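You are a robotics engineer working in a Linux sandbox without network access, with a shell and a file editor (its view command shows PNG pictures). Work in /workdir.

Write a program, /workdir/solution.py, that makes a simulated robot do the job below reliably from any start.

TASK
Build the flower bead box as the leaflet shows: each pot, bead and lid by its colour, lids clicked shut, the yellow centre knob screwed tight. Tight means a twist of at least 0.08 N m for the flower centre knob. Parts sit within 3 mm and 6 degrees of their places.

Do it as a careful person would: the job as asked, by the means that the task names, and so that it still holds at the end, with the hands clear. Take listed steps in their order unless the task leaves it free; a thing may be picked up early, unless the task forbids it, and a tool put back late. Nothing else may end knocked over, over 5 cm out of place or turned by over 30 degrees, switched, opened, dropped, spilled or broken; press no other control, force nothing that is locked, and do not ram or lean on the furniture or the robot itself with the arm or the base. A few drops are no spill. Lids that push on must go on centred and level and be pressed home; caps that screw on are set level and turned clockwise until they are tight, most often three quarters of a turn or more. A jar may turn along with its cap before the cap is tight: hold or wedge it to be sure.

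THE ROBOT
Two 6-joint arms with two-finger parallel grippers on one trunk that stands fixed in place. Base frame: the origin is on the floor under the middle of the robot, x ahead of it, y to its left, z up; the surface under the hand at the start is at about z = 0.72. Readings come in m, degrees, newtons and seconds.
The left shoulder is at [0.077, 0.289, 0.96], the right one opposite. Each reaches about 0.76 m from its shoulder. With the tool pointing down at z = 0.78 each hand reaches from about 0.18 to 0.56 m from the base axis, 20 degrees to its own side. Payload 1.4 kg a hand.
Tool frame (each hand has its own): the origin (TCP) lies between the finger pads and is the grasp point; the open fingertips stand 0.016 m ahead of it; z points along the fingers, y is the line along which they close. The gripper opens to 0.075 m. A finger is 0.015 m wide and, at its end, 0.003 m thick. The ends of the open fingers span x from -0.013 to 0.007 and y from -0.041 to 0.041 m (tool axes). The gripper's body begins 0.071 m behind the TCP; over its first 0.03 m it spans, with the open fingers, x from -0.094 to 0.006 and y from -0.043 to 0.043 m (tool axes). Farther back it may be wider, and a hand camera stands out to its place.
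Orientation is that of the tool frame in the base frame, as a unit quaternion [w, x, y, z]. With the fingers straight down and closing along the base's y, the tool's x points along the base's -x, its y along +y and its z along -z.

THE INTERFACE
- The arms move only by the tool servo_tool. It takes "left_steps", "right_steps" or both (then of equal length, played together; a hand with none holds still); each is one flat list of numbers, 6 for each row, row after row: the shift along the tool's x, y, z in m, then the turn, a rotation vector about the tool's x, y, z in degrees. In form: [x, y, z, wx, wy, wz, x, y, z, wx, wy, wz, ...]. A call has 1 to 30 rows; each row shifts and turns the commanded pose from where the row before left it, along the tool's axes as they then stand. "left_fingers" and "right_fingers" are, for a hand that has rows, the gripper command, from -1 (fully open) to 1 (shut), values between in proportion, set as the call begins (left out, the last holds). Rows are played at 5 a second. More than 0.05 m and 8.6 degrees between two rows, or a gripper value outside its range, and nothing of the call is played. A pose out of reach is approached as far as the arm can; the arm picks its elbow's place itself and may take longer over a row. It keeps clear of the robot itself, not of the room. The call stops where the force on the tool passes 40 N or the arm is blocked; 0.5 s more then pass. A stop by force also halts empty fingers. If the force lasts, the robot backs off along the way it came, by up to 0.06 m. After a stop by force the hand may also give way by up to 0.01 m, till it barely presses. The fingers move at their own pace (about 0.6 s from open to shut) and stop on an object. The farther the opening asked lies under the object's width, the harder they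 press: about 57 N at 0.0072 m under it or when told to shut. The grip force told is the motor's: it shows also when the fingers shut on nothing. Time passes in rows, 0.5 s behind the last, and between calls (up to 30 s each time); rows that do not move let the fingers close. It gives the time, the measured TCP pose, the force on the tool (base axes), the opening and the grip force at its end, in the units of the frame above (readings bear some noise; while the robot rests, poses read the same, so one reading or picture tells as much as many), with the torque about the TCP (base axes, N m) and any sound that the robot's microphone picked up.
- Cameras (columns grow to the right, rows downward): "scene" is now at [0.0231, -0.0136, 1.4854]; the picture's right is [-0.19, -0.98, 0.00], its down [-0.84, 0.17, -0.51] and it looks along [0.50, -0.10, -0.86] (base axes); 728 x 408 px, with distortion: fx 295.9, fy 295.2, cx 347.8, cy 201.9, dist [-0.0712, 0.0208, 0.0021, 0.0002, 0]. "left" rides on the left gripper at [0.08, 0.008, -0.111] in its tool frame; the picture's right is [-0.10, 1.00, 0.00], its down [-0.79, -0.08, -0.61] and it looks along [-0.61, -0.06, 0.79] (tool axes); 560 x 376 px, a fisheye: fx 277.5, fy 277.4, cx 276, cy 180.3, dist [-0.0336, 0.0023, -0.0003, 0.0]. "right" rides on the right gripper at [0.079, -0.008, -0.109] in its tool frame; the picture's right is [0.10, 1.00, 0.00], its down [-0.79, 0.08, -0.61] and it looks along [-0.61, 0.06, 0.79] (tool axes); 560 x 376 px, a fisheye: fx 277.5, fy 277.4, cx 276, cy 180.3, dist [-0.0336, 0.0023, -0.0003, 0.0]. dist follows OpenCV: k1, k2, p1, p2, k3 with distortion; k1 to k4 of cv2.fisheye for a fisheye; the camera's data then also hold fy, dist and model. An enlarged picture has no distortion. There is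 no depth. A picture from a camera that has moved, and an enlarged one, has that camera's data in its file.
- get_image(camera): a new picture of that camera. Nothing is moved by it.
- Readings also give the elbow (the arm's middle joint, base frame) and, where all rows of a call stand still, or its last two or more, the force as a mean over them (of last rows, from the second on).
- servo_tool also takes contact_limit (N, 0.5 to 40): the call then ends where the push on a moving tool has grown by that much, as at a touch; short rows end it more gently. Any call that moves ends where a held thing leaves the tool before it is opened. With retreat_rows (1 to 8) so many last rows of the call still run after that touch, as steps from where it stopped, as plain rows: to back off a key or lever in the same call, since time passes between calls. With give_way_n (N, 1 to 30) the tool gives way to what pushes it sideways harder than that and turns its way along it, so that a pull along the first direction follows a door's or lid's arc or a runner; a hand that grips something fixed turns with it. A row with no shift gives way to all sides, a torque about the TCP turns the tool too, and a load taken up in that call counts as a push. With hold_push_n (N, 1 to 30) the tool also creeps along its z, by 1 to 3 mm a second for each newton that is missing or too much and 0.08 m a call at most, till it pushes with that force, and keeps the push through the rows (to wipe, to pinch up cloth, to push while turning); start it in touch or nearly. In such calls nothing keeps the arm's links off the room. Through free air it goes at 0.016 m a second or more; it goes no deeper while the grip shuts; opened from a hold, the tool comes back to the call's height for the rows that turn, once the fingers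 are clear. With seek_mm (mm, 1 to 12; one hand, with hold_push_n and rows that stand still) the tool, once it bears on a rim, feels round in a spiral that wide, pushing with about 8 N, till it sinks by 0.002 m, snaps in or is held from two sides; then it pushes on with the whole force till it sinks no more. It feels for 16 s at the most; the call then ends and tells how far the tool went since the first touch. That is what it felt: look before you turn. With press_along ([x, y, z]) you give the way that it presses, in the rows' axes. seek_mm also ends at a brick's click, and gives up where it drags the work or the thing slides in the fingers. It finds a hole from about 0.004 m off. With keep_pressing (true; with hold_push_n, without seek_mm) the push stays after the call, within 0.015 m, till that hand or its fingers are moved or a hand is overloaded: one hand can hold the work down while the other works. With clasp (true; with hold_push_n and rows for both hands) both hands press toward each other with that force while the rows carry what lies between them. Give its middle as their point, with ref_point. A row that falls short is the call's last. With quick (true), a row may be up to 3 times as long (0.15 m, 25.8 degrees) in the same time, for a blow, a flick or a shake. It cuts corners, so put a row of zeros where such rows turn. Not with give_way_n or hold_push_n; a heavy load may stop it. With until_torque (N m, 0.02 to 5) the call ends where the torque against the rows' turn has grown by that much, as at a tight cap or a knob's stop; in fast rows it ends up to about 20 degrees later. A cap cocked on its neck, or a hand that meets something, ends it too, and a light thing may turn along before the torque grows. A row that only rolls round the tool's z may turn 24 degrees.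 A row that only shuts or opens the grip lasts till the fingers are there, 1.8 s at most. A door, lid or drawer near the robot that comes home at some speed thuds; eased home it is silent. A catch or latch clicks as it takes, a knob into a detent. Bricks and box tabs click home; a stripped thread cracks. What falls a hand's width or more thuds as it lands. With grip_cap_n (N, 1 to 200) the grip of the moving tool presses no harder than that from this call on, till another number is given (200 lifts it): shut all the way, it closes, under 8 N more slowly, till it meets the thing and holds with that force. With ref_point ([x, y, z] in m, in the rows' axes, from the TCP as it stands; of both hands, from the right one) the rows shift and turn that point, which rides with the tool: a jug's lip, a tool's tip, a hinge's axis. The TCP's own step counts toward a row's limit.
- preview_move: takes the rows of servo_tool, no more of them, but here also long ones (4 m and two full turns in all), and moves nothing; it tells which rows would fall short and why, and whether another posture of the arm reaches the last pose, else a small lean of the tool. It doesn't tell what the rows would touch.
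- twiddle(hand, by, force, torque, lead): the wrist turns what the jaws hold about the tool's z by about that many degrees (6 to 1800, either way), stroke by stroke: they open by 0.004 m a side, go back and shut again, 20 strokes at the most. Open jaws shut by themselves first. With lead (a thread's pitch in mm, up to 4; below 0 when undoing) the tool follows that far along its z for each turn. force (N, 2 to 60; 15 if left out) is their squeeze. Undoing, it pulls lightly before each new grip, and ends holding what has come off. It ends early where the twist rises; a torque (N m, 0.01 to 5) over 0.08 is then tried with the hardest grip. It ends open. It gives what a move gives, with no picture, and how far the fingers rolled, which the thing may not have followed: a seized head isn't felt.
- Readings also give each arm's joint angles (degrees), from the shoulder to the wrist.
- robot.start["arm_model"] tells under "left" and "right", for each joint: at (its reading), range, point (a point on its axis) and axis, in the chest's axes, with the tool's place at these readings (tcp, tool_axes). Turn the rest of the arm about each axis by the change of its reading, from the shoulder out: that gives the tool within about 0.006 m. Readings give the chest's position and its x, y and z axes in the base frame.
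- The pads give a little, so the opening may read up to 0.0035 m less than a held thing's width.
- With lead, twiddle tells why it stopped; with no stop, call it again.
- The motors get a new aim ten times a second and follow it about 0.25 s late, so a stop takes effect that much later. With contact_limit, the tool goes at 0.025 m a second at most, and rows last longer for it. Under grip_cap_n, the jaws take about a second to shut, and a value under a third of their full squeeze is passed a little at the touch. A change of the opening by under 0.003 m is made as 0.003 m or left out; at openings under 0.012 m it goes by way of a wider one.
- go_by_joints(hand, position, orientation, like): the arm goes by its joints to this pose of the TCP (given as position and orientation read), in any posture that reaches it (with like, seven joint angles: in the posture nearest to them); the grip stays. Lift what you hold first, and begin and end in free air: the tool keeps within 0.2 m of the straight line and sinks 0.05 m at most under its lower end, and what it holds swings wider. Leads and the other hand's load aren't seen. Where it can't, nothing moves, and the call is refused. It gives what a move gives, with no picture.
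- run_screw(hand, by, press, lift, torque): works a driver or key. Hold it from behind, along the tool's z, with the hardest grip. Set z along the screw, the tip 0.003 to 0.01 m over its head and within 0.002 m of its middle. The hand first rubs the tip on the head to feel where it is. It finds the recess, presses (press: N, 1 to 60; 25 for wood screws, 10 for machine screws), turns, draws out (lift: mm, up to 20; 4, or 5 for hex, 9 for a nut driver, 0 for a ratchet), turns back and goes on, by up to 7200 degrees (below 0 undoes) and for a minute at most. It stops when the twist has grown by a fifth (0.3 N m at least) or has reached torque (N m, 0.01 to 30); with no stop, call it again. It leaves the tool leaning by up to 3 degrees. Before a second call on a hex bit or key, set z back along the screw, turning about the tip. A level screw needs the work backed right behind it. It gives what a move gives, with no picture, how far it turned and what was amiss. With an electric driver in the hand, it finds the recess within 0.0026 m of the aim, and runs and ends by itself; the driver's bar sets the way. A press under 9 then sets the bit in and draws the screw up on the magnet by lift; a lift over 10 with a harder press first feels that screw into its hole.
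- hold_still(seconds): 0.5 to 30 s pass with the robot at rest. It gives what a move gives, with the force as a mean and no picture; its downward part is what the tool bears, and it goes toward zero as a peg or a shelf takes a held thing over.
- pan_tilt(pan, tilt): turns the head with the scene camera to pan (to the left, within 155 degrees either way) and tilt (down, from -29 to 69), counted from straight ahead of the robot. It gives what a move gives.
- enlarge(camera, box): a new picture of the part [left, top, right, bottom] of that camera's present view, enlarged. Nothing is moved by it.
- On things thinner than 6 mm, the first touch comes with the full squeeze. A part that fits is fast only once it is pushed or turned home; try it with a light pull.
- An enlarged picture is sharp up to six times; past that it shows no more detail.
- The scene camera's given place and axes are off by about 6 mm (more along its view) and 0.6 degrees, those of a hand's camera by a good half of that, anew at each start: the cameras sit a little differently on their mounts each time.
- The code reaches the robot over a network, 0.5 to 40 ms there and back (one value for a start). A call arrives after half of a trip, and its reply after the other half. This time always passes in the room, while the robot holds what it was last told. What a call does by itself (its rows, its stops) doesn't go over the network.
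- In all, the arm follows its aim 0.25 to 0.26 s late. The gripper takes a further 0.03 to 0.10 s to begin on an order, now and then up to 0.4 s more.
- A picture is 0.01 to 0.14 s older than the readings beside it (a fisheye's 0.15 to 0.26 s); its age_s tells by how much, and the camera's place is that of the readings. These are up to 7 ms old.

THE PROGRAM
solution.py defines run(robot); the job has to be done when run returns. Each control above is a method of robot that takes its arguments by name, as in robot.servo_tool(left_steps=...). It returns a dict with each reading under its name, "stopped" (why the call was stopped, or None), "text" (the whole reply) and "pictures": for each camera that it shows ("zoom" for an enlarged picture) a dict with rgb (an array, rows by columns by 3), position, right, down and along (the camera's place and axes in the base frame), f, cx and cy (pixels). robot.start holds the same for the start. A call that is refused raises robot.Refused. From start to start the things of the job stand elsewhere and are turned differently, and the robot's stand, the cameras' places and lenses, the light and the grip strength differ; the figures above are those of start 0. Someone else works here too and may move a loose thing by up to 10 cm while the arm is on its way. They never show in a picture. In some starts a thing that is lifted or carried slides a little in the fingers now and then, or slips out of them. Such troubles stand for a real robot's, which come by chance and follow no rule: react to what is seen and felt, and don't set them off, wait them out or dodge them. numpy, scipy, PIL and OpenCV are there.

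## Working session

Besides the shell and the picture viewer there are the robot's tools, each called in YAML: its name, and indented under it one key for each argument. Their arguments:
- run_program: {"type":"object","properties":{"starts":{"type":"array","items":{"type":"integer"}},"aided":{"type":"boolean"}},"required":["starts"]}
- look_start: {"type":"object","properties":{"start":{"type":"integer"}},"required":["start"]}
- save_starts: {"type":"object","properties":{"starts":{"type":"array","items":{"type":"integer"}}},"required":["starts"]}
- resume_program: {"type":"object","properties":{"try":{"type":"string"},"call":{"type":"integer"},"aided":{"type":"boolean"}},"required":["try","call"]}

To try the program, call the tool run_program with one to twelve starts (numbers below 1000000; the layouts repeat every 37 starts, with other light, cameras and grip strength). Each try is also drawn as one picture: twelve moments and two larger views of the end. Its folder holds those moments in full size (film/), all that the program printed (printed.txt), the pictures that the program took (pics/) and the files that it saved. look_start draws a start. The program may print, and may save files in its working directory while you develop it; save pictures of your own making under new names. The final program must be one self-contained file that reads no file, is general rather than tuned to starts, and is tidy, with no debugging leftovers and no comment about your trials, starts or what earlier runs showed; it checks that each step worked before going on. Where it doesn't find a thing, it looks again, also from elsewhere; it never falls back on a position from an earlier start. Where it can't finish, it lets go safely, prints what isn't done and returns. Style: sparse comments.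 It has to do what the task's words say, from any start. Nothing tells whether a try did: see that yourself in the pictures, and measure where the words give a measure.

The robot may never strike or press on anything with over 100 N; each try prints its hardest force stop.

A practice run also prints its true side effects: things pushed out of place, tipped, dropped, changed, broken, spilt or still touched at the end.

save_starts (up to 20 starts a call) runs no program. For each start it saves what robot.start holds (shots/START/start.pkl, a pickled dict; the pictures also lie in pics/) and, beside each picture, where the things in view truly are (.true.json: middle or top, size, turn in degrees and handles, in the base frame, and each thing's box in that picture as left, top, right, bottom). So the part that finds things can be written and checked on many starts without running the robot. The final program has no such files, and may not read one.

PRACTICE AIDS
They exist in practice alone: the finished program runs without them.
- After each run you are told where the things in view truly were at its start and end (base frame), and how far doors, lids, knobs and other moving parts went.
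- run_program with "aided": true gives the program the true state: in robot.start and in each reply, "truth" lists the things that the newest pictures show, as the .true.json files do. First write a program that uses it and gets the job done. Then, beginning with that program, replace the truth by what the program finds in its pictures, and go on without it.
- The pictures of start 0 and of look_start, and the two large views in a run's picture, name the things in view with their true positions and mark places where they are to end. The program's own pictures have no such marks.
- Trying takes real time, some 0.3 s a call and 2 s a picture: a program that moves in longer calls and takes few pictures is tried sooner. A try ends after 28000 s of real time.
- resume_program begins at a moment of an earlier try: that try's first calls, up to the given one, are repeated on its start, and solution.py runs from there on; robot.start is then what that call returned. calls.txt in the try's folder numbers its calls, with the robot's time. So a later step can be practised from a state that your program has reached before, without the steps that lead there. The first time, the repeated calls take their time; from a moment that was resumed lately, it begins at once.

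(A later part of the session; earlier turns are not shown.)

```bash
cd /workdir && cat src/30* src/50*
```

```text
# ---------------------------------------------------------------- pictures

HUES = {  # hue from, hue to, least saturation
    "red": (347, 368, 0.5), "orange": (11, 35, 0.55), "yellow": (41, 58, 0.55), "teal": (166, 190, 0.45),
    "blue": (210, 234, 0.5), "purple": (241, 268, 0.28), "pink": (308, 343, 0.17), "mat": (150, 190, 0.2),
}


class Picture:
    def __init__(self, data, white=None):
        self.rgb = np.ascontiguousarray(data["rgb"])
        u, _, v = np.linalg.svd(np.array([data["right"], data["down"], data["along"]]).T)
        self.pose = shift(*data["position"])
        self.pose[:3, :3] = u @ v
        self.f = np.array([data["f"], data.get("fy", data["f"])])
        self.centre = np.array([data["cx"], data["cy"]])
        self.size = np.array(self.rgb.shape[1::-1])
        self.model, self.k = data.get("model"), data.get("dist")
        self.smooth = cv2.GaussianBlur(self.rgb.astype(np.float32), (0, 0), 0.9)
        self.white = self.grey() if white is None else white
        self.blockers = []
        self.slopes = {}

    def grey(self):
        px = self.smooth.reshape(-1, 3)
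        top = px.max(1)
        px = px[(top - px.min(1) < 0.22 * top) & (top < 250)]
        return np.median(px[px.mean(1) > 0.7 * np.percentile(px.mean(1), 90)], 0)

    @property
    def eye(self):
        return origin(self.pose)

    def pixel(self, X):
        k = self.k
        if self.model == "fisheye":
            r = np.hypot(X[..., 0], X[..., 1]) + 1e-12
            a = np.arctan2(r, X[..., 2])
            u = X[..., :2] * (a * np.polyval([k[3], k[2], k[1], k[0], 1], a * a) / r)[..., None]
        else:
            u = X[..., :2] / np.maximum(X[..., 2:], 1e-3)
            if self.model == "radial":
                x, y = u[..., 0], u[..., 1]
                r2 = x * x + y * y
                g = np.polyval([k[4], k[1], k[0], 1], r2)
                u = np.stack([x * g + 2 * k[2] * x * y + k[3] * (r2 + 2 * x * x),
                              y * g + k[2] * (r2 + 2 * y * y) + 2 * k[3] * x * y], -1)
        return u * self.f + self.centre

    def project(self, points):
        return self.pixel((np.asarray(points, float) - self.eye) @ self.pose[:3, :3])

    def ground(self, uv, z):
        """Where the ray through a pixel meets the height z."""
        X = np.r_[(np.asarray(uv) - self.centre) / self.f, 1.0]
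        for _ in range(40):
            X[:2] += (uv - self.pixel(X)) / self.f
        d = self.pose[:3, :3] @ X
        return self.eye + d * (z - self.eye[2]) / min(d[2], -1e-3)

    def slide(self, T, point, normal, share=1.0):
        """Moves a pose along the line of sight onto a plane: a small thing's size tells its distance poorly."""
        ray = origin(T) - self.eye
        step = ray * ((point - origin(T)) @ normal) / (ray @ normal)
        return shift(*step * share) @ T if np.linalg.norm(step) < 9 * MM else T

    def scale(self, point):
        """Metres per pixel at a point."""
        return np.linalg.norm(point - self.eye) / self.f[0]

    def inside(self, uv, margin=4):
        return ((uv >= margin) & (uv < self.size - margin)).all(-1)

    def mask(self, colour):
        if not hasattr(self, "hsv"):
            self.hsv = cv2.cvtColor((self.smooth / self.white).astype(np.float32), cv2.COLOR_RGB2HSV)
        low, high, saturation = HUES[colour]
        h, s, v = np.moveaxis(self.hsv, -1, 0)
        found = ((h - low) % 360 < high - low) & (s > saturation) & (v > 0.08)
        return cv2.morphologyEx(found.astype(np.uint8), cv2.MORPH_OPEN, np.ones((3, 3), np.uint8))

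    def blobs(self, colour, z):
        """(place, area, cut by the picture's edge) for each patch of a colour, holes filled."""
        found = []
        for contour in cv2.findContours(self.mask(colour), cv2.RETR_EXTERNAL, cv2.CHAIN_APPROX_NONE)[0]:
            m = cv2.moments(contour)
            if m["m00"] > 12:
                p = self.ground(np.array([m["m10"], m["m01"]]) / m["m00"], z)
                area = (m["m00"] + len(contour) / 2) * self.scale(p) ** 2
                found.append((p, area, not self.inside(contour[:, 0], 2).all()))
        return found

    def sample(self, image, uv):
        flat = uv.reshape(len(uv), -1, 2).astype(np.float32)
        values = cv2.remap(image, flat[..., 0], flat[..., 1], cv2.INTER_LINEAR, borderMode=cv2.BORDER_REPLICATE)
        return values.reshape(*uv.shape[:-1], -1)

    def share(self, colour, points):
        """The share of these points that shows the colour."""
        uv = self.project(points)
        uv = uv[self.inside(uv) & ~self.hidden(points)]
        return self.sample(self.mask(colour), uv).mean() if len(uv) else 0.0

    def hidden(self, points, more=()):
        out = np.zeros(len(points), bool)
        for solid in [*self.blockers, *more]:
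            a = points @ solid[:, :3].T + solid[:, 3] + 0.2 * MM
            b = solid[:, :3] @ self.eye + solid[:, 3] + 0.2 * MM
            t = a / np.where(np.abs(a - b) < 1e-12, 1e-12, a - b)
            enter = np.where(a > 0, np.where(b > 0, 2, t), 0).max(1)
            out |= enter < np.where((a <= 0) & (b > 0), t, 1).min(1)
        return out

    def edges(self, shape, T):
        """The shape's edge samples that this picture can show."""
        eye = apply(inv(T), self.eye)
        E = shape.edges(eye)
        facing = (unit(eye - E[:, :3]) * E[:, 6:9]).sum(1)
        E = E[facing > -1e-9]
        P = apply(T, E[:, :3])
        return E[self.inside(self.project(P)) & ~self.hidden(P, shape.solids_at(T))]

    def trace(self, E, T):
        P = apply(T, E[:, :3])
        uv = self.project(P)
        return uv, unit(self.project(P + 1e-4 * E[:, 3:6] @ T[:3, :3].T) - uv)

    def match(self, shape, poses, reach, cell=0.6 * MM):
        """Slides each pose across the picture; gives (score, pose), the best first."""
        step = max(1, int(round(cell / self.scale(origin(poses[0])))))
        if step not in self.slopes:
            small = cv2.resize(self.smooth, None, fx=1 / step, fy=1 / step, interpolation=cv2.INTER_AREA)
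            small = cv2.GaussianBlur(small, (0, 0), 0.6) if step > 1 else small
            gx, gy = cv2.Sobel(small, -1, 1, 0) / 8, cv2.Sobel(small, -1, 0, 1) / 8
            g = np.stack([np.linalg.norm(gx * np.cos(a) + gy * np.sin(a), axis=2)
                          for a in np.arange(12) * np.pi / 12])
            g /= g + 5
            self.slopes[step] = g - 0.8 * g.mean(0)
        k = max(1, int(reach / self.scale(origin(poses[0])) / step))
        windows = np.lib.stride_tricks.sliding_window_view(
            np.pad(self.slopes[step], ((0, 0), (k, k + 1), (k, k + 1))), (2 * k + 1, 2 * k + 1), (1, 2))
        found = []
        for T in poses:
            E = self.edges(shape, T)
            if len(E) < 12:
                continue
            uv, along = self.trace(E, T)
            way = np.round(np.arctan2(-along[:, 0], along[:, 1]) / np.pi * 12).astype(int) % 12
            i, j = np.round((uv + 0.5) / step - 0.5).astype(int).T
            score = windows[way, j, i].sum(0) / len(E) ** 0.7
            v, u = np.unravel_index(score.argmax(), score.shape)
            depth = (origin(T) - self.eye) @ self.pose[:3, 2]
            move = self.pose[:3, :2] @ (np.array([u - k, v - k]) * step / self.f) * depth
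            found.append((score.max(), shift(*move) @ T))
        return sorted(found, key=lambda item: -item[0])

    def fit(self, shape, T, reach=1.5 * MM, slack=(0.02, 0.02, 0.02, 10, 10, 10), about=None):
        """Pulls the shape's edges onto the picture's; gives the pose and the share of edges found."""
        about = T if about is None else about
        stiff = 1 / np.r_[slack[:3], np.radians(slack[3:])] ** 2
        first = max(reach / self.scale(origin(T)), 2)
        for sigma in np.geomspace(first, 1, int(np.log(first) / 0.45) + 2):
            E = self.edges(shape, T)
            if len(E) < 12:
                return T, 0.0
            uv, along = self.trace(E, T)
            across = np.c_[along[:, 1], -along[:, 0]]
            s = np.arange(-int(2.5 * sigma + 3), int(2.5 * sigma + 3) + 1)
            grid = (uv[:, None, None] + s[:, None, None] * across[:, None, None]
                    + np.linspace(-2.5, 2.5, 5)[:, None] * along[:, None, None])
            profile = self.sample(self.smooth, grid).mean(2)
            g = np.linalg.norm(profile[:, 2:] - profile[:, :-2], axis=2) / 2
            a, b, c = g[:, :-2], g[:, 1:-1], g[:, 2:]
            strength = np.where((b >= a) & (b > c), b * b / (b * b + 6), 0)
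            peaks = s[2:-2] + np.clip(0.5 * (a - c) / np.minimum(a - 2 * b + c, -1e-6), -1, 1)
            peaks += (uv * across).sum(1)[:, None]
            for _ in range(3):
                P = apply(T, E[:, :3])
                now = self.project(P)
                miss = peaks - (now * across).sum(1)[:, None]
                best = np.arange(len(E)), (strength * np.exp(-0.5 * (miss / sigma) ** 2)).argmax(1)
                miss = miss[best]
                weight = strength[best] / (1 + (1.5 * miss / sigma) ** 2) ** 2 / (2 * sigma) ** 2
                G = np.stack([((self.project(P + 1e-5 * d) - now) * across).sum(1) * 1e5 for d in np.eye(3)], 1)
                J = np.c_[G, np.cross(P - origin(T), G)]
                back = np.r_[origin(about) - origin(T), np.radians(rotvec(about @ inv(T)))]
                d = np.linalg.solve((J.T * weight) @ J + np.diag(stiff), J.T @ (weight * miss) + stiff * back)
                T = placed(spin(np.degrees(d[3:])) @ T, origin(T) + d[:3])
        self.last = (E, now + miss[:, None] * across, across, weight)  #D
        return T, np.mean((np.abs(miss) < 1.5) & (strength[best] > 0.2))

    def locate(self, shape, T, reach=3 * MM, depth=0.01, yaws=(0,), tilt=0, slack=None, poses=None):
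        """Searches round a pose: sideways by reach, along the view by the share depth."""
        size = np.ptp(shape.fixed[:, :3], axis=0).max()
        scales = 1 + np.linspace(-depth, depth, 1 + 2 * int(round(depth * size / (3 * MM) + 0.3 * (depth > 0))))
        tilts = [spin([a, b, 0]) for a, b in itertools.product({-tilt, 0, tilt}, repeat=2)]
        poses = [t @ T @ turn("z", a) for a in yaws for t in tilts] if poses is None else poses
        poses = [placed(P, self.eye + (origin(T) - self.eye) * s) for P in poses for s in scales]
        cell = np.clip(size / 100, 0.35 * MM, 1.1 * MM)
        slack = (0.02, 0.02, 0.02, 10, 10, 10) if slack is None else slack
        best = T, 0.0
        for _, guess in self.match(shape, poses, reach, cell)[:max(3, 1800 // len(shape.fixed))] + [(0, T)]:
            found = self.fit(shape, guess, 2 * cell, slack, placed(guess, origin(T)))
            best = max(best, found, key=lambda item: item[1])
            if best[1] > 0.9:
                break
        return best
# ---------------------------------------------------------------- the table

REST = {"pot": 0.0, "lid": 0.0, "bead": 8.2 * MM, "lying": 9.6 * MM, "knob": 0.0, "foot": 0.0}  # origin's height
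RADIUS = {"pot": 35 * MM, "lid": 35 * MM, "bead": 10 * MM, "knob": 28 * MM, "foot": 92 * MM}
REPEAT = {"pot": 360, "lid": 360, "bead": 0.01, "lying": 180, "knob": 36, "foot": 360}  # looks the same after this turn
HOME = {"bead": shift(z=11.2 * MM), "lid": shift(z=18.2 * MM), "knob": shift(z=41.2 * MM)}  # on the pot or foot
HIDDEN = 0.235  # nearer than this, the plate may hide a thing from the scene camera
LEVEL = (0.02, 0.02, 0.002, 0.5, 0.5, 10)


def better(*fits):
    return max(fits, key=lambda fit: fit[1])


class Part:
    def __init__(self, kind, colour):
        self.kind, self.colour, self.shape = kind, colour, SHAPES[kind]
        self.pose = None
        self.surveyed = None  # its place in the scene camera, until it is touched
        self.mark = 0  # changes whenever it may have moved
        self.fitted = None  # its pose on the foot

    def __str__(self):
        return "%s %s" % (self.colour, self.kind)

    @property
    def stance(self):
        return "lying" if self.kind == "bead" and 50 < tilt_of(self.pose) < 130 else self.kind

    @property
    def frame(self):
        """A level frame at the part; a lying bead's x runs along its hole."""
        return level(self.pose @ turn("y", -90) if self.stance == "lying" else self.pose)

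    def put(self, pose, surveyed=False):
        self.pose, self.mark = pose, next(Table.marks)
        self.surveyed = origin(pose)[:2] if surveyed else np.full(2, np.nan)


class Table:
    """Where the mat and the parts are."""
    marks = itertools.count(1)

    def __init__(self, robot):
        self.robot = robot
        self.foot, self.knob = Part("foot", "pink"), Part("knob", "yellow")
        self.parts = {(k, c): Part(k, c) for k in ("pot", "bead", "lid") for c in COLOURS}
        self.parts.update({("knob", "yellow"): self.knob, ("foot", "pink"): self.foot})
        self.lens = None

    def off_mat(self, p):
        """Distance from the mat's edge, below zero on the mat."""
        p = np.asarray(p)
        return (np.abs((p[..., :2] - self.mat_centre) @ self.mat_axes) - self.mat_half).max(-1)

    def surface(self, p):
        return np.where(self.off_mat(p) < 0, MAT, TABLE)

    def where(self, part):
        return part.pose if part.fitted is None else self.foot.pose @ part.fitted

    def others(self, *excepted):
        return [(p, self.where(p)) for p in self.parts.values() if p not in excepted and self.where(p) is not None]

    def block(self, picture, *excepted):
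        for part, T in self.others(*excepted):
            if part.fitted is None or self.foot not in excepted:
                picture.blockers += [b @ inv(T) for b in part.shape.solids or part.shape.bodies]
        return picture

    def assembly(self):
        """The foot with what is fitted on it, as one shape."""
        shape = Shape([self.foot.shape.fixed])
        shape.solids = list(self.foot.shape.solids)
        for part in self.parts.values():
            if part.fitted is not None and part.kind != "bead":
                shape.solids += [b @ inv(part.fitted) for b in part.shape.bodies]
                if part.kind != "knob":
                    shape.fixed = np.vstack([shape.fixed, moved(part.shape.fixed, part.fitted)])
        return shape

    def find_mat(self, picture):
        xs, ys = np.arange(0.2, 0.95, 0.002), np.arange(-0.8, 0.8, 0.002)
        grid = np.stack(np.broadcast_arrays(xs[:, None], ys, MAT), -1)
        uv = picture.project(grid)
        green = picture.sample(picture.mask("mat") * np.float32(1), uv)[..., 0] * picture.inside(uv) > 0.5
        green = cv2.morphologyEx(green.astype(np.uint8), cv2.MORPH_OPEN, np.ones((3, 21), np.uint8))
        outline = max(cv2.findContours(green, cv2.RETR_EXTERNAL, cv2.CHAIN_APPROX_NONE)[0], key=cv2.contourArea)
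        corners = cv2.boxPoints(cv2.minAreaRect(outline))[:, ::-1] * 0.002 + [xs[0], ys[0]]
        sides = sorted([corners[1] - corners[0], corners[2] - corners[1]], key=np.linalg.norm)
        self.mat_centre, self.mat_axes = corners.mean(0), unit(np.array(sides)).T
        self.mat_half = np.linalg.norm(sides, axis=1) / 2 + MM
        self.front, self.back = self.mat_centre[0] + np.array([-1, 1]) * self.mat_half[0]

    def zoom(self, points):
        uv = self.lens.project(points)
        box = [int(v) for v in (*np.maximum(uv.min(0), 0), *np.minimum(uv.max(0), self.lens.size - 1))]
        data = self.robot.enlarge(camera="scene", box=box)["pictures"]["zoom"]
        picture = Picture(data, self.lens.white)
        keep_picture(None, data, picture)  #D
        return picture

    def overview(self):
        """Enlarged scene pictures that cover the work area."""
        if self.lens is None:
            self.robot.pan_tilt(pan=0, tilt=60)
            self.lens = Picture(self.robot.get_image(camera="scene")["pictures"]["scene"])
            self.find_mat(self.lens)
        rows = ((0.19, self.front + 0.08), (self.front - 0.03, self.back - 0.03))
        return [self.zoom([(x, self.mat_centre[1] + y + dy, MAT) for x in xs for dy in (-0.22, 0.22)])
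                for xs in rows for y in (-0.31, 0, 0.31)]

    def patches(self, picture, colour):
        return [(p, area) for p, area, cut in picture.blobs(colour, TABLE + 15 * MM)
                if not cut and area > 0.6e-4 and 0.12 < p[0] < self.back - 0.015
                and abs(p[1] - self.mat_centre[1]) < 0.6]

    def spot_foot(self, picture):
        """Finds the ring of five colours, then the foot's edges; gives the pose and how well it fits."""
        seats = np.array([complex(*origin(T)[:2]) for T in SEATS.values()])
        dots = [np.array([complex(*p[:2]) for p, _ in self.patches(picture, c)] + [9]) for c in COLOURS]
        best = 0.09, None, None
        for i, j in itertools.combinations(range(5), 2):
            for a, b in itertools.product(dots[i][:-1], dots[j][:-1]):
                way = np.exp(1j * np.angle((b - a) / (seats[j] - seats[i])))
                middle = (a + b - way * (seats[i] + seats[j])) / 2
                wanted = middle + way * seats
                nearest = np.array([d[np.abs(d - w).argmin()] for d, w in zip(dots, wanted)])
                misses = np.minimum(np.abs(nearest - wanted), 0.03)
                if misses.sum() < best[0]:
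                    T = shift(middle.real, middle.imag, self.surface((middle.real, middle.imag)))
                    best = misses.sum(), T @ turn("z", np.angle(way, deg=True)), np.where(misses < 0.03, nearest, np.nan)
        _, T, found = best
        if T is None:
            return None, 0.0
        if picture.eye[2] > 1.2:
            return picture.locate(self.assembly(), T, 0.025, 0, range(-12, 13, 3), slack=LEVEL)
        seen = np.isfinite(found)
        points = origin(np.array(list(SEATS.values())))[seen]
        uv = picture.project(lift(np.c_[found.real, found.imag][seen], TABLE + 15 * MM))

        def pose(x):
            return shift(*x[:3] * MM) @ T @ spin(x[3:])

        def misfit(x):
            miss = (picture.project(apply(pose(x), points)) - uv) * picture.scale(origin(T)) / MM
            return np.r_[miss.ravel(), x / [30, 30, 15, 3, 3, 10]]

        T = pose(least_squares(misfit, np.zeros(6), loss="soft_l1").x)
        return picture.locate(self.assembly(), T, 6 * MM, 0.04, (-2, 0, 2), 2.5)

    def find_foot(self, pictures):
        T, quality = better(*map(self.spot_foot, pictures))
        if quality > 0.4:
            self.foot.put(placed(level(T), [*origin(T)[:2], self.surface(origin(T))]), True)
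            log("  foot at", origin(T), yaw_of(T), quality)  #D
        return quality > 0.4

    def find_loose(self, pictures):
        """The best sighting of each part that is not on the foot."""
        best = {}
        for picture, colour in itertools.product(pictures, COLOURS + ("yellow",)):
            for p, area in self.patches(picture, colour):
                if apart(p, origin(self.foot.pose)) < 0.08 or apart(p, picture.eye) > 1.3 * (picture.eye[2] - TABLE):
                    continue
                kinds = ["knob"] if colour == "yellow" else ["bead"] if area < 7e-4 else ["pot", "lid"]
                sightings = []
                for kind in kinds:
                    part, floor = self.parts[kind, colour], self.surface(p)
                    middle = picture.ground(picture.project(p), floor + (12 if kind == "pot" else 8) * MM)
                    T = shift(*middle[:2], floor + REST[kind])
                    if kind == "bead":
                        sightings.append((min(area / 2.8e-4, 2.8e-4 / area), part, T))
                    elif area > 10e-4:
                        yaws = range(0, 36 if kind == "knob" else 360, 9)
                        T, quality = picture.locate(part.shape, T, 12 * MM, 0, yaws, slack=LEVEL)
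                        sightings.append((quality, part, T))
                        show(str(part), picture, T, quality)  #D
                        if quality > 0.9:
                            break
                quality, part, T = max(sightings, key=lambda item: item[0], default=(0, None, None))
                if quality > best.get(part, (0.45,))[0] and part.fitted is None:
                    best[part] = quality, T
        return {part: T for part, (_, T) in best.items()}
```

```bash
cd /workdir && cat src/40* src/60*
```

```text
# ---------------------------------------------------------------- one arm

JOINTS = [0, 1, 3, 4, 5, 6]
OPEN = 75 * MM
DOWN = turn("y", 180)
PLATE = (0.163, 0.88)  # the robot's own mounting plate: front edge and top
TIP = np.array([0, 0, 10 * MM])
STIFFNESS = np.array([80, 80, 80, 20, 9, 9])  # of the joints, in N m per radian


def tool(position, yaw, lean=0.0):
    """The tool pointing down, its camera on the near side at yaw 0; a lean points it ahead."""
    return shift(*position) @ turn("z", yaw) @ turn("y", -np.asarray(lean)) @ DOWN


class Arm:
    def __init__(self, robot, hand):
        self.robot, self.hand = robot, hand
        self.side = 1 if hand == "left" else -1
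        model = robot.start["arm_model"][hand]
        at, limits, point, axis = (np.array(model[k])[JOINTS] for k in ("at", "range", "point", "axis"))
        chest = np.array(robot.start["chest position"])[2] * UP
        self.low, self.high = limits.T
        self.base = np.r_[point[0, :2], point[1, 2]] + chest
        self.offset = apart(point[1], point[0])
        upper, fore = point[2] - point[1], point[3] - point[2]
        self.links = np.linalg.norm([upper, fore, np.cross(point[4] - point[3], axis[4])], axis=1)
        self.bend = at[2] - np.degrees(np.arccos(unit(upper) @ unit(fore)))
        self.reach = np.zeros(3)
        self.reach = apply(inv(self.forward(at)), np.array(model["tcp"]) + chest)
        self.aim = at
        self.error = np.zeros(12)  # joint zeros, base shift, camera tilt
        self.lens_shift = np.zeros(3)
        self.sightings = []
        self.stick = np.tile([0.45, 1.5, 1.0, 0.85, 0.85, 0.7], (2, 1))  # friction, in degrees of aim
        self.snaps = 0
        self.read(robot.start)
        self.lens = Picture(robot.start["pictures"][hand])
        self.lens_mount = inv(self.reading) @ self.lens.pose
        self.white = self.lens.white
        self.load = self.held = self.grip = self.stance = None  # the part in the fingers and how it is held

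    # ---- kinematics

    def forward(self, q):
        q = np.moveaxis(np.asarray(q, float), -1, 0)
        (a, b, c), s = self.links, self.side
        return (shift(*self.base) @ turn("z", -s * q[0]) @ shift(self.offset) @ turn("y", q[1]) @ shift(z=a)
                @ turn("y", q[2] - self.bend) @ shift(z=b) @ turn("y", q[3] + self.bend) @ shift(z=c)
                @ turn("x", s * (90 - q[4])) @ turn("z", -s * q[5]) @ shift(*self.reach))

    def backward(self, T):
        """Joint angles for tool poses; NaN where they are out of reach."""
        a, b, c = self.links
        wrist = origin(T @ shift(*-self.reach)) - self.base
        azimuth = np.degrees(np.arctan2(wrist[..., 1], wrist[..., 0]))
        R = turn("z", -azimuth) @ T
        pitch = np.arctan2(R[..., 0, 2], R[..., 2, 2]) % (2 * np.pi)
        r = np.hypot(wrist[..., 0], wrist[..., 1]) - self.offset - c * np.sin(pitch)
        z = wrist[..., 2] - c * np.cos(pitch)
        cosine = (r * r + z * z - a * a - b * b) / (2 * a * b)
        elbow = np.arccos(np.where(np.abs(cosine) < 1, cosine, np.nan))
        q2 = np.degrees(np.arctan2(r, z) - np.arctan2(b * np.sin(elbow), a + b * np.cos(elbow)))
        q3 = np.degrees(elbow) + self.bend
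        q5 = 90 + self.side * np.degrees(np.arcsin(np.clip(R[..., 1, 2], -1, 1)))
        q6 = self.side * np.degrees(np.arctan2(-R[..., 1, 0], R[..., 1, 1]))
        return np.stack([-self.side * azimuth, q2, q3, np.degrees(pitch) - q2 - q3, q5, q6], -1)

    def true(self, q, error=None):
        error = self.error if error is None else error
        return shift(*error[6:9] * MM) @ self.forward(q + error[:6])

    def joints(self, T):
        return self.backward(shift(*-self.error[6:9] * MM) @ T) - self.error[:6]

    def room(self, q):
        """Degrees to the nearest joint limit or to a straight elbow."""
        low = np.maximum(self.low, [-180, -180, self.bend + 12, -180, -180, -180])
        return np.nan_to_num(np.minimum(q - low, self.high - q).min(-1), nan=-90)

    @property
    def pose(self):
        return self.true(self.q)

    def read(self, reply):
        """Takes a reply in; the pose reading refines the coarser joint readings."""
        self.reply = reply
        self.gap = reply[self.hand + "_finger_gap"]
        self.snaps += any(sound in str(reply.get("heard")) for sound in ("snap", "click"))
        w, x, y, z = reply[self.hand + "_orientation"]
        T = shift(*reply[self.hand + "_position"])
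        T[:3, :3] = Rotation.from_quat([x, y, z, w]).as_matrix()
        q = np.array(reply[self.hand + "_joint angles"])[JOINTS]
        near = self.forward(q + np.vstack([np.zeros(6), np.eye(6) * 0.01]))
        e = np.c_[(origin(T) - origin(near)) / 6e-5, rotvec(T @ inv(near)) / 0.04]
        J = (e[0] - e[1:]).T / 0.01
        self.q = q + np.linalg.solve(J.T @ J + np.eye(6) / 0.03 ** 2, J.T @ e[0])
        self.reading = placed(self.forward(self.q), origin(T))

    # ---- camera

    def lens_fix(self, error=None):
        error = self.error if error is None else error
        return shift(*TIP) @ spin(error[9:]) @ shift(*(self.lens_shift - TIP))

    def look(self, centre=None, radius=0.0):
        """A picture from the hand, enlarged round a point if one is given, in calibrated coordinates."""
        if centre is None:
            data = self.robot.get_image(camera=self.hand)["pictures"][self.hand]
        else:
            self.lens.pose = self.pose @ self.lens_fix() @ self.lens_mount
            uv = np.clip(self.lens.project(centre), 12, self.lens.size - 13)
            half = np.minimum(max(radius / self.lens.scale(centre), 45), np.minimum(uv, self.lens.size - 1 - uv))
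            box = [int(v) for v in (*(uv - half), *(uv + half))]
            data = self.robot.enlarge(camera=self.hand, box=box)["pictures"]["zoom"]
        picture = Picture(data, self.white)
        log("    drift", ((picture.eye - origin(self.reading @ self.lens_mount)) * 1e3).round(2))  #D
        picture.pose = self.pose @ self.lens_fix() @ inv(self.reading) @ picture.pose
        body = np.array(list(itertools.product((-94, 6), (-48, 48), (-64, -100)))) * MM
        near, far = (finger(self.gap, s) for s in (1, -1))
        picture.blockers = [planes(p) @ inv(self.pose) for p in (near, far, body)]
        keep_picture(self, data, picture)  #D
        return picture

    def find_fingertips(self):
        """Measures where the camera sits on the hand."""
        picture = self.look(apply(self.pose, TIP), 52 * MM)
        picture.blockers = []
        shape = make_fingertips(self.gap)
        T, quality = picture.locate(shape, self.pose, 14 * MM, 0.12, slack=(0.03, 0.03, 0.03, 0.2, 0.2, 0.2))
        log("fingertips", self.hand, quality, apply(inv(self.pose) @ T, TIP) - TIP)  #D
        if quality > 0.8:
            self.lens_shift -= apply(inv(self.pose) @ T, TIP) - TIP
        return quality > 0.8

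    def sighting(self, T):
        return self.q, inv(self.pose @ self.lens_fix()) @ T

    def learn(self, sightings, height, mark, surveyed, spread):
        """Calibrates on a thing seen standing level; gives its last pose in the new calibration."""
        self.sightings += [(*sighting, height, mark, surveyed, spread) for sighting in sightings]
        q, X, height, marks, surveyed, spread = (np.array(column) for column in zip(*self.sightings))
        same = (marks[:, None] == marks) / spread ** 2
        same /= same.sum(1, keepdims=True)
        first = same.argmax(1)

        def misfit(error):
            P = self.true(q, error) @ self.lens_fix(error) @ X
            xy = origin(P)[:, :2]
            yaw = wrap(yaw_of(P) - yaw_of(P[first]))
            rows = np.c_[(xy - same @ xy) / (0.8 * MM), (origin(P)[:, 2] - height) / (0.8 * MM),
                         np.degrees(P[:, :2, 2]) / 0.2, (yaw - same @ yaw) / 0.25] / spread[:, None]
            anchor = np.nan_to_num(same @ xy - surveyed) / (3 * MM) * np.sqrt(same.diagonal())[:, None]
            return np.r_[rows.ravel(), anchor.ravel(), error / ([2] * 3 + [3] * 3 + [10, 10, 3] + [0.4] * 3)]

        result = least_squares(misfit, self.error, loss="soft_l1", f_scale=2, max_nfev=30)
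        self.error = result.x
        log("  learn", self.hand, len(q), self.error.round(1), "last", result.fun[6 * len(q) - 6:6 * len(q)].round(1))  #D
        return self.true(q[-1]) @ self.lens_fix() @ X[-1]

    # ---- motion

    def rows(self, aims):
        rows = []
        for aim in aims:
            aim = np.clip(aim, self.low + 0.5, self.high - 0.5)
            step = inv(self.forward(self.aim)) @ self.forward(aim)
            n = int(max(np.linalg.norm(origin(step)) / 0.045, np.linalg.norm(rotvec(step)) / 8)) + 1
            poses = self.forward(np.linspace(self.aim, aim, n + 1))
            steps = inv(poses[:-1]) @ poses[1:]
            rows += np.c_[origin(steps), rotvec(steps)].tolist()
            self.aim = aim
        return rows

    def play(self, aims, gap=None, **options):
        if self.aim is None:
            raise Trouble("the %s arm was stopped" % self.hand)
        rows = self.rows(aims)
        if gap is not None:
            options[self.hand + "_fingers"] = float(np.clip(1 - 2 * gap / OPEN, -1, 1))
        for i in range(0, len(rows), 30):
            self.read(self.robot.servo_tool(**{self.hand + "_steps": sum(rows[i:i + 30], [])}, **options))
            note_reply(self)  #D
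            if self.reply["stopped"]:
                self.aim = None
                raise Trouble(self.reply["stopped"])
            if "out of reach" in self.reply["text"] and (not self.anchor() or i + 30 < len(rows)):
                raise Trouble("the %s arm fell short" % self.hand)

    def anchor(self):
        """The robot's aim is unknown after a stop or a move that fell short: set it to where the arm is."""
        x, y, z, w = Rotation.from_matrix(self.reading[:3, :3]).as_quat()
        aim, self.aim = self.backward(self.reading), None
        try:
            self.read(self.robot.go_by_joints(hand=self.hand, position=origin(self.reading).tolist(),
                                              orientation=[w, x, y, z], like=self.reply[self.hand + "_joint angles"]))
        except self.robot.Refused as refusal:  #D
            log("REFUSED", refusal)  #D
            return False  #D
        except self.robot.Refused:
            return False
        self.aim = None if self.reply["stopped"] else aim
        return self.aim is not None

    def regain(self):
        for _ in range(4):
            if self.aim is None:
                rise = self.reading[:3, :3].T @ [0.002, 0, 0.012]
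                self.read(self.robot.servo_tool(**{self.hand + "_steps": [*rise.tolist(), 0.0, 0.0, 0.0] * 4}))
                self.anchor()
        if self.aim is None:
            raise Trouble("the %s arm is stuck" % self.hand)

    def bearing(self, q, force):
        """What to add to the joints' aims so that the fingertips press straight down."""
        z = apply(self.true(np.asarray(q)[..., None, :] + np.vstack([np.zeros(6), np.eye(6) * 0.01])), [TIP])[..., 0, 2]
        return np.degrees(force * (z[..., :1] - z[..., 1:]) / np.radians(0.01) / STIFFNESS)

    def follow(self, path, pace, gap=None, push=0.0):
        """Runs along joint angles, leading each joint by its friction."""
        if not np.isfinite(path).all():
            raise Trouble("out of reach")
        steps = inv(self.forward(path[:-1])) @ self.forward(path[1:])
        length = np.r_[0, np.cumsum(np.maximum(np.linalg.norm(origin(steps), axis=1),
                                               np.linalg.norm(rotvec(steps), axis=1) * 0.005) + 1e-9)]
        t = np.arange(int(length[-1] / pace) + (4 if length[-1] > 2 * pace else 2)) + 0.5
        at = np.r_[0, np.cumsum(np.minimum(np.minimum(t / 2.5, t[::-1] / 3.5), 1))]
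        at *= length[-1] / at[-1]
        q = np.stack([np.interp(at, length, path[:, j]) for j in range(6)], 1)
        rate = np.diff(q, axis=0) / np.diff(at)[:, None] * min(length[-1], 0.03)
        lead = np.tanh(rate / 0.3) * 0.7 * np.where(rate > 0, self.stick[0], self.stick[1])
        q = q + self.bearing(q, push)
        self.play([*(q[1:] + lead), q[-1] + lead[-1], q[-1]], gap)

    def straight(self, start, goal, n=12):
        t = np.linspace(0, 1, n)[:, None]
        poses = self.true(start + t * (self.joints(goal) - start))
        return self.joints(placed(poses, origin(poses[0]) + t * (origin(goal) - origin(poses[0]))))

    def move(self, goal, pace=0.015, gap=None):
        self.follow(self.straight(self.q, goal), pace, gap)

    def plate_room(self, q, gap):
        """How far the hand is from the mounting plate, both as it is and as the robot reads it."""
        points = np.concatenate([apply(T, hand_points(gap)) for T in (self.true(q), self.forward(q))], -2)
        return np.maximum(points[..., 0] - PLATE[0], points[..., 2] - PLATE[1]).min(-1)

    def travel(self, goal, floor, pace=0.035, gap=None):
        """Goes up to the height floor, across and down to the goal."""
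        start, t = self.pose, np.linspace(0, 1, 30)[:, None]
        for height in floor + np.arange(0, 0.13, 0.02):
            a, b = (raised(T, max(height - T[2, 3], 0)) for T in (start, goal))
            across = self.joints(a) + t * (self.joints(b) - self.joints(a))
            poses = self.true(across)
            even = self.joints(raised(poses, a[2, 3] + t[:, 0] * (b[2, 3] - a[2, 3]) - poses[:, 2, 3]))
            across = np.where((self.room(even) > 0)[:, None], even, across)
            if np.isfinite(across).all() and self.plate_room(across, max(self.gap, gap or 0)).min() > -2 * MM:
                path = np.vstack([self.straight(self.q, a), across, self.straight(across[-1], goal)])
                return self.follow(path, pace, gap)
        raise Trouble("no clear way for the %s arm" % self.hand)

    def nudge(self, change):
        """A short pulse past each joint's friction; the friction is learnt from the result."""
        before, moving = self.q, np.abs(change) > 0.035
        way = (change < 0).astype(int), np.arange(6)
        pulse = np.sign(change) * moving * (self.stick[way] + np.minimum(np.abs(change) * 1.3, np.abs(change) + 0.2))
        self.play([before + pulse, before + pulse, before + change * moving])
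        got = (self.q - before) * np.sign(change)
        short = np.clip(0.6 * (np.abs(change) - got), -0.25, 0.2) + 0.04 * (got < 0.02)
        self.stick[way] = np.clip(self.stick[way] + moving * short, 0.1, 2.8)
        log("    nudge", change.round(2), (self.q - before).round(2))  #D

    def settle(self, goal, point=TIP, within=1.0 * MM, tilt=1.2, depth=None, tries=10):
        """Brings a point of the tool to its goal, if it can with the joints that move most evenly."""
        scale = np.array([within, within, depth or within, tilt, tilt, tilt])
        for _ in range(tries + 1):
            near = self.true(self.q + np.vstack([np.zeros(6), np.eye(6) * 0.01]))
            e = np.c_[apply(goal, point) - apply(near, [point])[:, 0], rotvec(goal @ inv(near))] / scale
            worst = max(np.hypot(*e[0, :2]), np.hypot(*e[0, 3:5]), abs(e[0, 2]), abs(e[0, 5]))
            log("    settle", (e[0] * scale * [1e3, 1e3, 1e3, 1, 1, 1]).round(1))  #D
            if worst < 1 or _ == tries:
                return worst < 1
            weight = np.array([1, 1, 1, 0.15, 0.15, 0.5])
            J = (e[0] - e[1:]).T / 0.01
            for used in ([1, 3, 4, 5], [0, 1, 3, 4, 5], [1, 2, 3, 4, 5], [0, 1, 2, 3, 4, 5]):
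                change = np.zeros(6)
                change[used] = np.linalg.lstsq(J[:, used] * weight[:, None], e[0] * weight, rcond=None)[0]
                if np.linalg.norm(e[0] - J @ change) < 0.75:
                    break
            self.nudge(change * min(1, 2.5 / np.abs(change).max()))

    def push(self, force):
        self.play([self.q + self.bearing(self.q, force)] * 3)

    def set_gap(self, gap):
        order = {self.hand + "_steps": [0.0] * 6, self.hand + "_fingers": float(np.clip(1 - 2 * gap / OPEN, -1, 1))}
        self.read(self.robot.servo_tool(**order))

    def shut(self, force):
        self.play([self.aim] * 2, 0.0, grip_cap_n=force)
# ---------------------------------------------------------------- grips and routes

LEANS = (-28, -14, 0, 12, 24, 35)
CARRY = 0.79  # what is carried stays above this height
TIP_UP = 65  # degrees by which a lying bead is turned up


class Grips:
    """Ways to hold a kind of part: tool poses in the part's frame."""

    def __init__(self, ways, height, lowest, leans=LEANS, shallow=0.0):
        styles = ((18 * MM, 0, 0), (9 * MM, shallow, 5))  # spare opening, height and cost: the second is for tight spots
        rows = [(*way, lean, *style) for way in ways for lean in leans for style in styles]
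        self.yaw, x, self.width, cost, self.lean, self.spare, higher, extra = np.array(rows).T
        poses = tool((x, 0, height), self.yaw, self.lean) @ shift(0.5 * MM)
        bottom = apply(poses, finger(0, 1))[..., 2].min(1) - higher
        self.poses = poses @ shift(z=np.maximum((bottom - lowest) / np.cos(np.radians(self.lean)), -15 * MM))
        self.gap, self.cost = np.minimum(self.width + self.spare, OPEN), cost + extra
        self.points = np.array([hand_points(g) for g in self.gap])


def round_ways(width, step, first=0):
    return [(a, 0, width, 0) for a in np.arange(first, 360, step)]


GRIPS = {
    "pot": Grips([(side + a, 0, 46 * MM, abs(a) / 30) for side in (0, 180) for a in (-27, -10.5, 0, 10.5, 27)]
                 + [(a, -6 * MM, 58 * MM, 1.5) for a in (-90, 90)], 17 * MM, 10.5 * MM),
    "lid": Grips(round_ways(14 * MM, 45, 22.5), 16 * MM, 10 * MM),
    "bead": Grips(round_ways(18.7 * MM, 15), 0, -4.5 * MM, shallow=2 * MM),
    "lying": Grips(round_ways(18.7 * MM, 180), 0, -4.5 * MM, (-30, -15, 0, 18, 35), 3 * MM),
    "knob": Grips(round_ways(30 * MM, 36), 11 * MM, 5 * MM),
    "foot": Grips(round_ways(24 * MM, 15), 30 * MM, 22 * MM),
}
KNOB_GRIP = GRIPS["knob"].poses[GRIPS["knob"].lean == 0][0]


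class Planner:
    def __init__(self, table, arms):
        self.table, self.arms = table, arms
        self.site = None  # where the foot is about to go
        self.whim, self.dice = 0, np.random.default_rng(1)  # after a failure, other ways get a chance

    def effort(self, arm, poses, points, excepted=None):
        """How awkward each tool pose is; infinite where it is out of reach or hits something."""
        q = arm.joints(poses)
        above = arm.joints(raised(poses, np.maximum(0.825 - poses[..., 2, 3], 0.045)))
        room = np.minimum(arm.room(q), arm.room(above) + 3)
        cost = np.where(room > 5, (np.maximum(24 - room, 0) / 9) ** 2 + ((180 - tilt_of(poses)) / 20) ** 2, np.inf)
        cost += np.nan_to_num(np.maximum(arm.bend + 60 - q[..., 2], 0) / 16) ** 2  # a straight elbow wanders
        ok = np.isfinite(cost)
        if not ok.any():
            return cost
        points = np.broadcast_to(points, cost.shape + points.shape[-2:])[ok]
        hand = apply(poses[ok], points)
        both = np.concatenate([hand, apply(arm.forward(q[ok]), points)], 1)
        clear = np.maximum(both[..., 0] - PLATE[0], both[..., 2] - PLATE[1]).min(1) + 2 * MM
        clear = np.minimum(clear, self.table.back - 0.012 - hand[..., 0].max(1))
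        if excepted is not None:
            floor = np.where(self.table.off_mat(hand) < 2 * MM, MAT, TABLE)
            above = hand[..., 2] - floor
            clear = np.minimum(clear, np.where(points[..., 2] > 0, 2.4 * above, above - 5 * MM).min(1))
            for part, T in self.table.others(*excepted):
                near = (apart(hand, origin(T)) < RADIUS[part.kind] + 0.015) & (hand[..., 2] < T[2, 3] + 0.065)
                distance = np.ones(near.shape)
                distance[near] = part.shape.distance(T, hand[near])
                clear = np.minimum(clear, distance.min(1))
        cost[ok] += np.where(clear > 2 * MM, (np.maximum(10 * MM - clear, 0) / (4 * MM)) ** 2, np.inf)
        return cost + self.whim * self.dice.random(cost.shape)

    def holding(self, arm, part, poses, check=True):
        """The effort for each of the part's poses and each grip."""
        grips = GRIPS[part.stance]
        return grips.cost / 2 + self.effort(arm, np.reshape(poses, (-1, 1, 4, 4)) @ grips.poses, grips.points,
                                            [part] if check else None)

    def free_spots(self, part):
        """Level places with room round them, for each arm the handiest first."""
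        table = self.table
        grid = np.stack(np.meshgrid(np.arange(0.25, 0.52, 0.015), np.arange(-0.45, 0.451, 0.015)), -1).reshape(-1, 2)
        room = np.full(len(grid), 0.06)
        for other, T in table.others(part) + [(table.foot, self.site)] * (self.site is not None and part.kind != "foot"):
            room = np.minimum(room, apart(grid, origin(T)) - RADIUS[other.kind] - RADIUS[part.kind])
        ok = (np.abs(table.off_mat(grid)) > RADIUS[part.kind] + 0.018) & (room > 0.025)
        ok &= np.abs(grid[:, 1] - table.mat_centre[1]) < 0.5
        spots = []
        for arm in self.arms:
            cost = np.where(ok, np.abs(apart(grid, arm.base) - 0.35) + 0.25 * apart(grid, origin(part.pose))
                            + 2 * (0.06 - room) + np.maximum(0.28 - grid[:, 0], 0), np.inf)
            for _ in range(3):
                if np.isfinite(cost.min()):
                    p = grid[cost.argmin()]
                    spots.append(shift(*p, table.surface(p) + REST[part.stance]))
                    cost[apart(grid, p) < 0.06] = np.inf
        if not spots:
            raise Trouble("no room for the %s" % part)
        return np.array(spots)

    def spots_for(self, part, step):
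        return (self.free_spots(part)[:, None] @ turn("z", np.arange(0, 360, step))).reshape(-1, 4, 4)

    def route(self, part, goals, fine):
        """The next leg: (arm, grip, pose to bring the part to, whether that is a goal)."""
        grips = GRIPS[part.stance]
        strict = np.where((grips.lean != 0) & fine & (part.kind == "knob"), np.inf, 0)
        take = [self.holding(arm, part, part.frame)[0] for arm in self.arms]
        entry = raised(goals, 22 * MM * (fine and part.kind == "bead"))
        give = [self.holding(arm, part, entry) + strict for arm in self.arms]
        best = np.inf, None
        for arm, a, b in zip(self.arms, take, give):
            goal, grip = np.unravel_index((a + b).argmin(), b.shape)
            best = min(best, ((a + b).min(), (arm, grip, goals[goal], True)), key=lambda item: item[0])
        if best[0] > 5 + self.whim:
            yaws = turn("z", np.arange(0, 360, 60 if part.stance in ("bead", "knob", "foot") else 15))
            for spot in self.free_spots(part):
                stage = [self.holding(arm, part, spot @ yaws, False) for arm in self.arms]
                onward = np.min([(s + g.min(0)).min(1) for s, g in zip(stage, give)], 0)
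                for arm, a, s in zip(self.arms, take, stage):
                    total = 4 + a + s + onward[:, None]
                    i, grip = np.unravel_index(total.argmin(), total.shape)
                    best = min(best, (total.min(), (arm, grip, spot @ yaws[i], False)), key=lambda item: item[0])
        if not np.isfinite(best[0]):
            raise Trouble("no way to bring the %s" % part)
        log("route", part, best[0], best[1][0].hand, "grip", grips.yaw[best[1][1]], grips.lean[best[1][1]], origin(best[1][2]), yaw_of(best[1][2]), best[1][3])  #D
        return best[1]

    def sweep(self, arm, centre):
        """The hand's yaws between which it can turn the knob, the anticlockwise one first."""
        yaws = np.degrees(np.arctan2(*(centre - arm.base)[1::-1])) + np.arange(124, -125, -4)
        poses = shift(*centre) @ turn("z", yaws) @ KNOB_GRIP
        ok = np.isfinite(self.effort(arm, poses, hand_points(52 * MM))) & (arm.room(arm.joints(poses)) > 10)
        runs = [list(run) for good, run in itertools.groupby(range(len(yaws)), ok.item) if good]
        run = max(runs, key=len, default=[])
        if len(run) < 18:
            raise Trouble("no room to turn the knob")
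        return yaws[run[0]], yaws[run[-1]]

    def views(self, arm, point, ways, distance=0.26):
        """Tool poses from which the hand camera sees a point; for each roll the nearest lean that works."""
        ahead = np.degrees(np.arctan2(*(point - arm.base)[1::-1]))
        sight = origin(arm.lens_mount) + np.array([-0.42, 0, 0.91]) * distance
        found = []
        for roll, wish in ways:
            leans = np.array(sorted(range(-25, 41, 5), key=lambda lean: abs(lean - wish)))
            poses = tool(point, ahead + roll, leans) @ shift(*-sight)
            poses = raised(poses, np.maximum(CARRY + 0.02 + 0.1 * distance - poses[:, 2, 3], 0))
            good = np.isfinite(self.effort(arm, poses, hand_points(OPEN))) & (arm.room(arm.joints(poses)) > 10)
            found += list(poses[good][:1])
        return found
```

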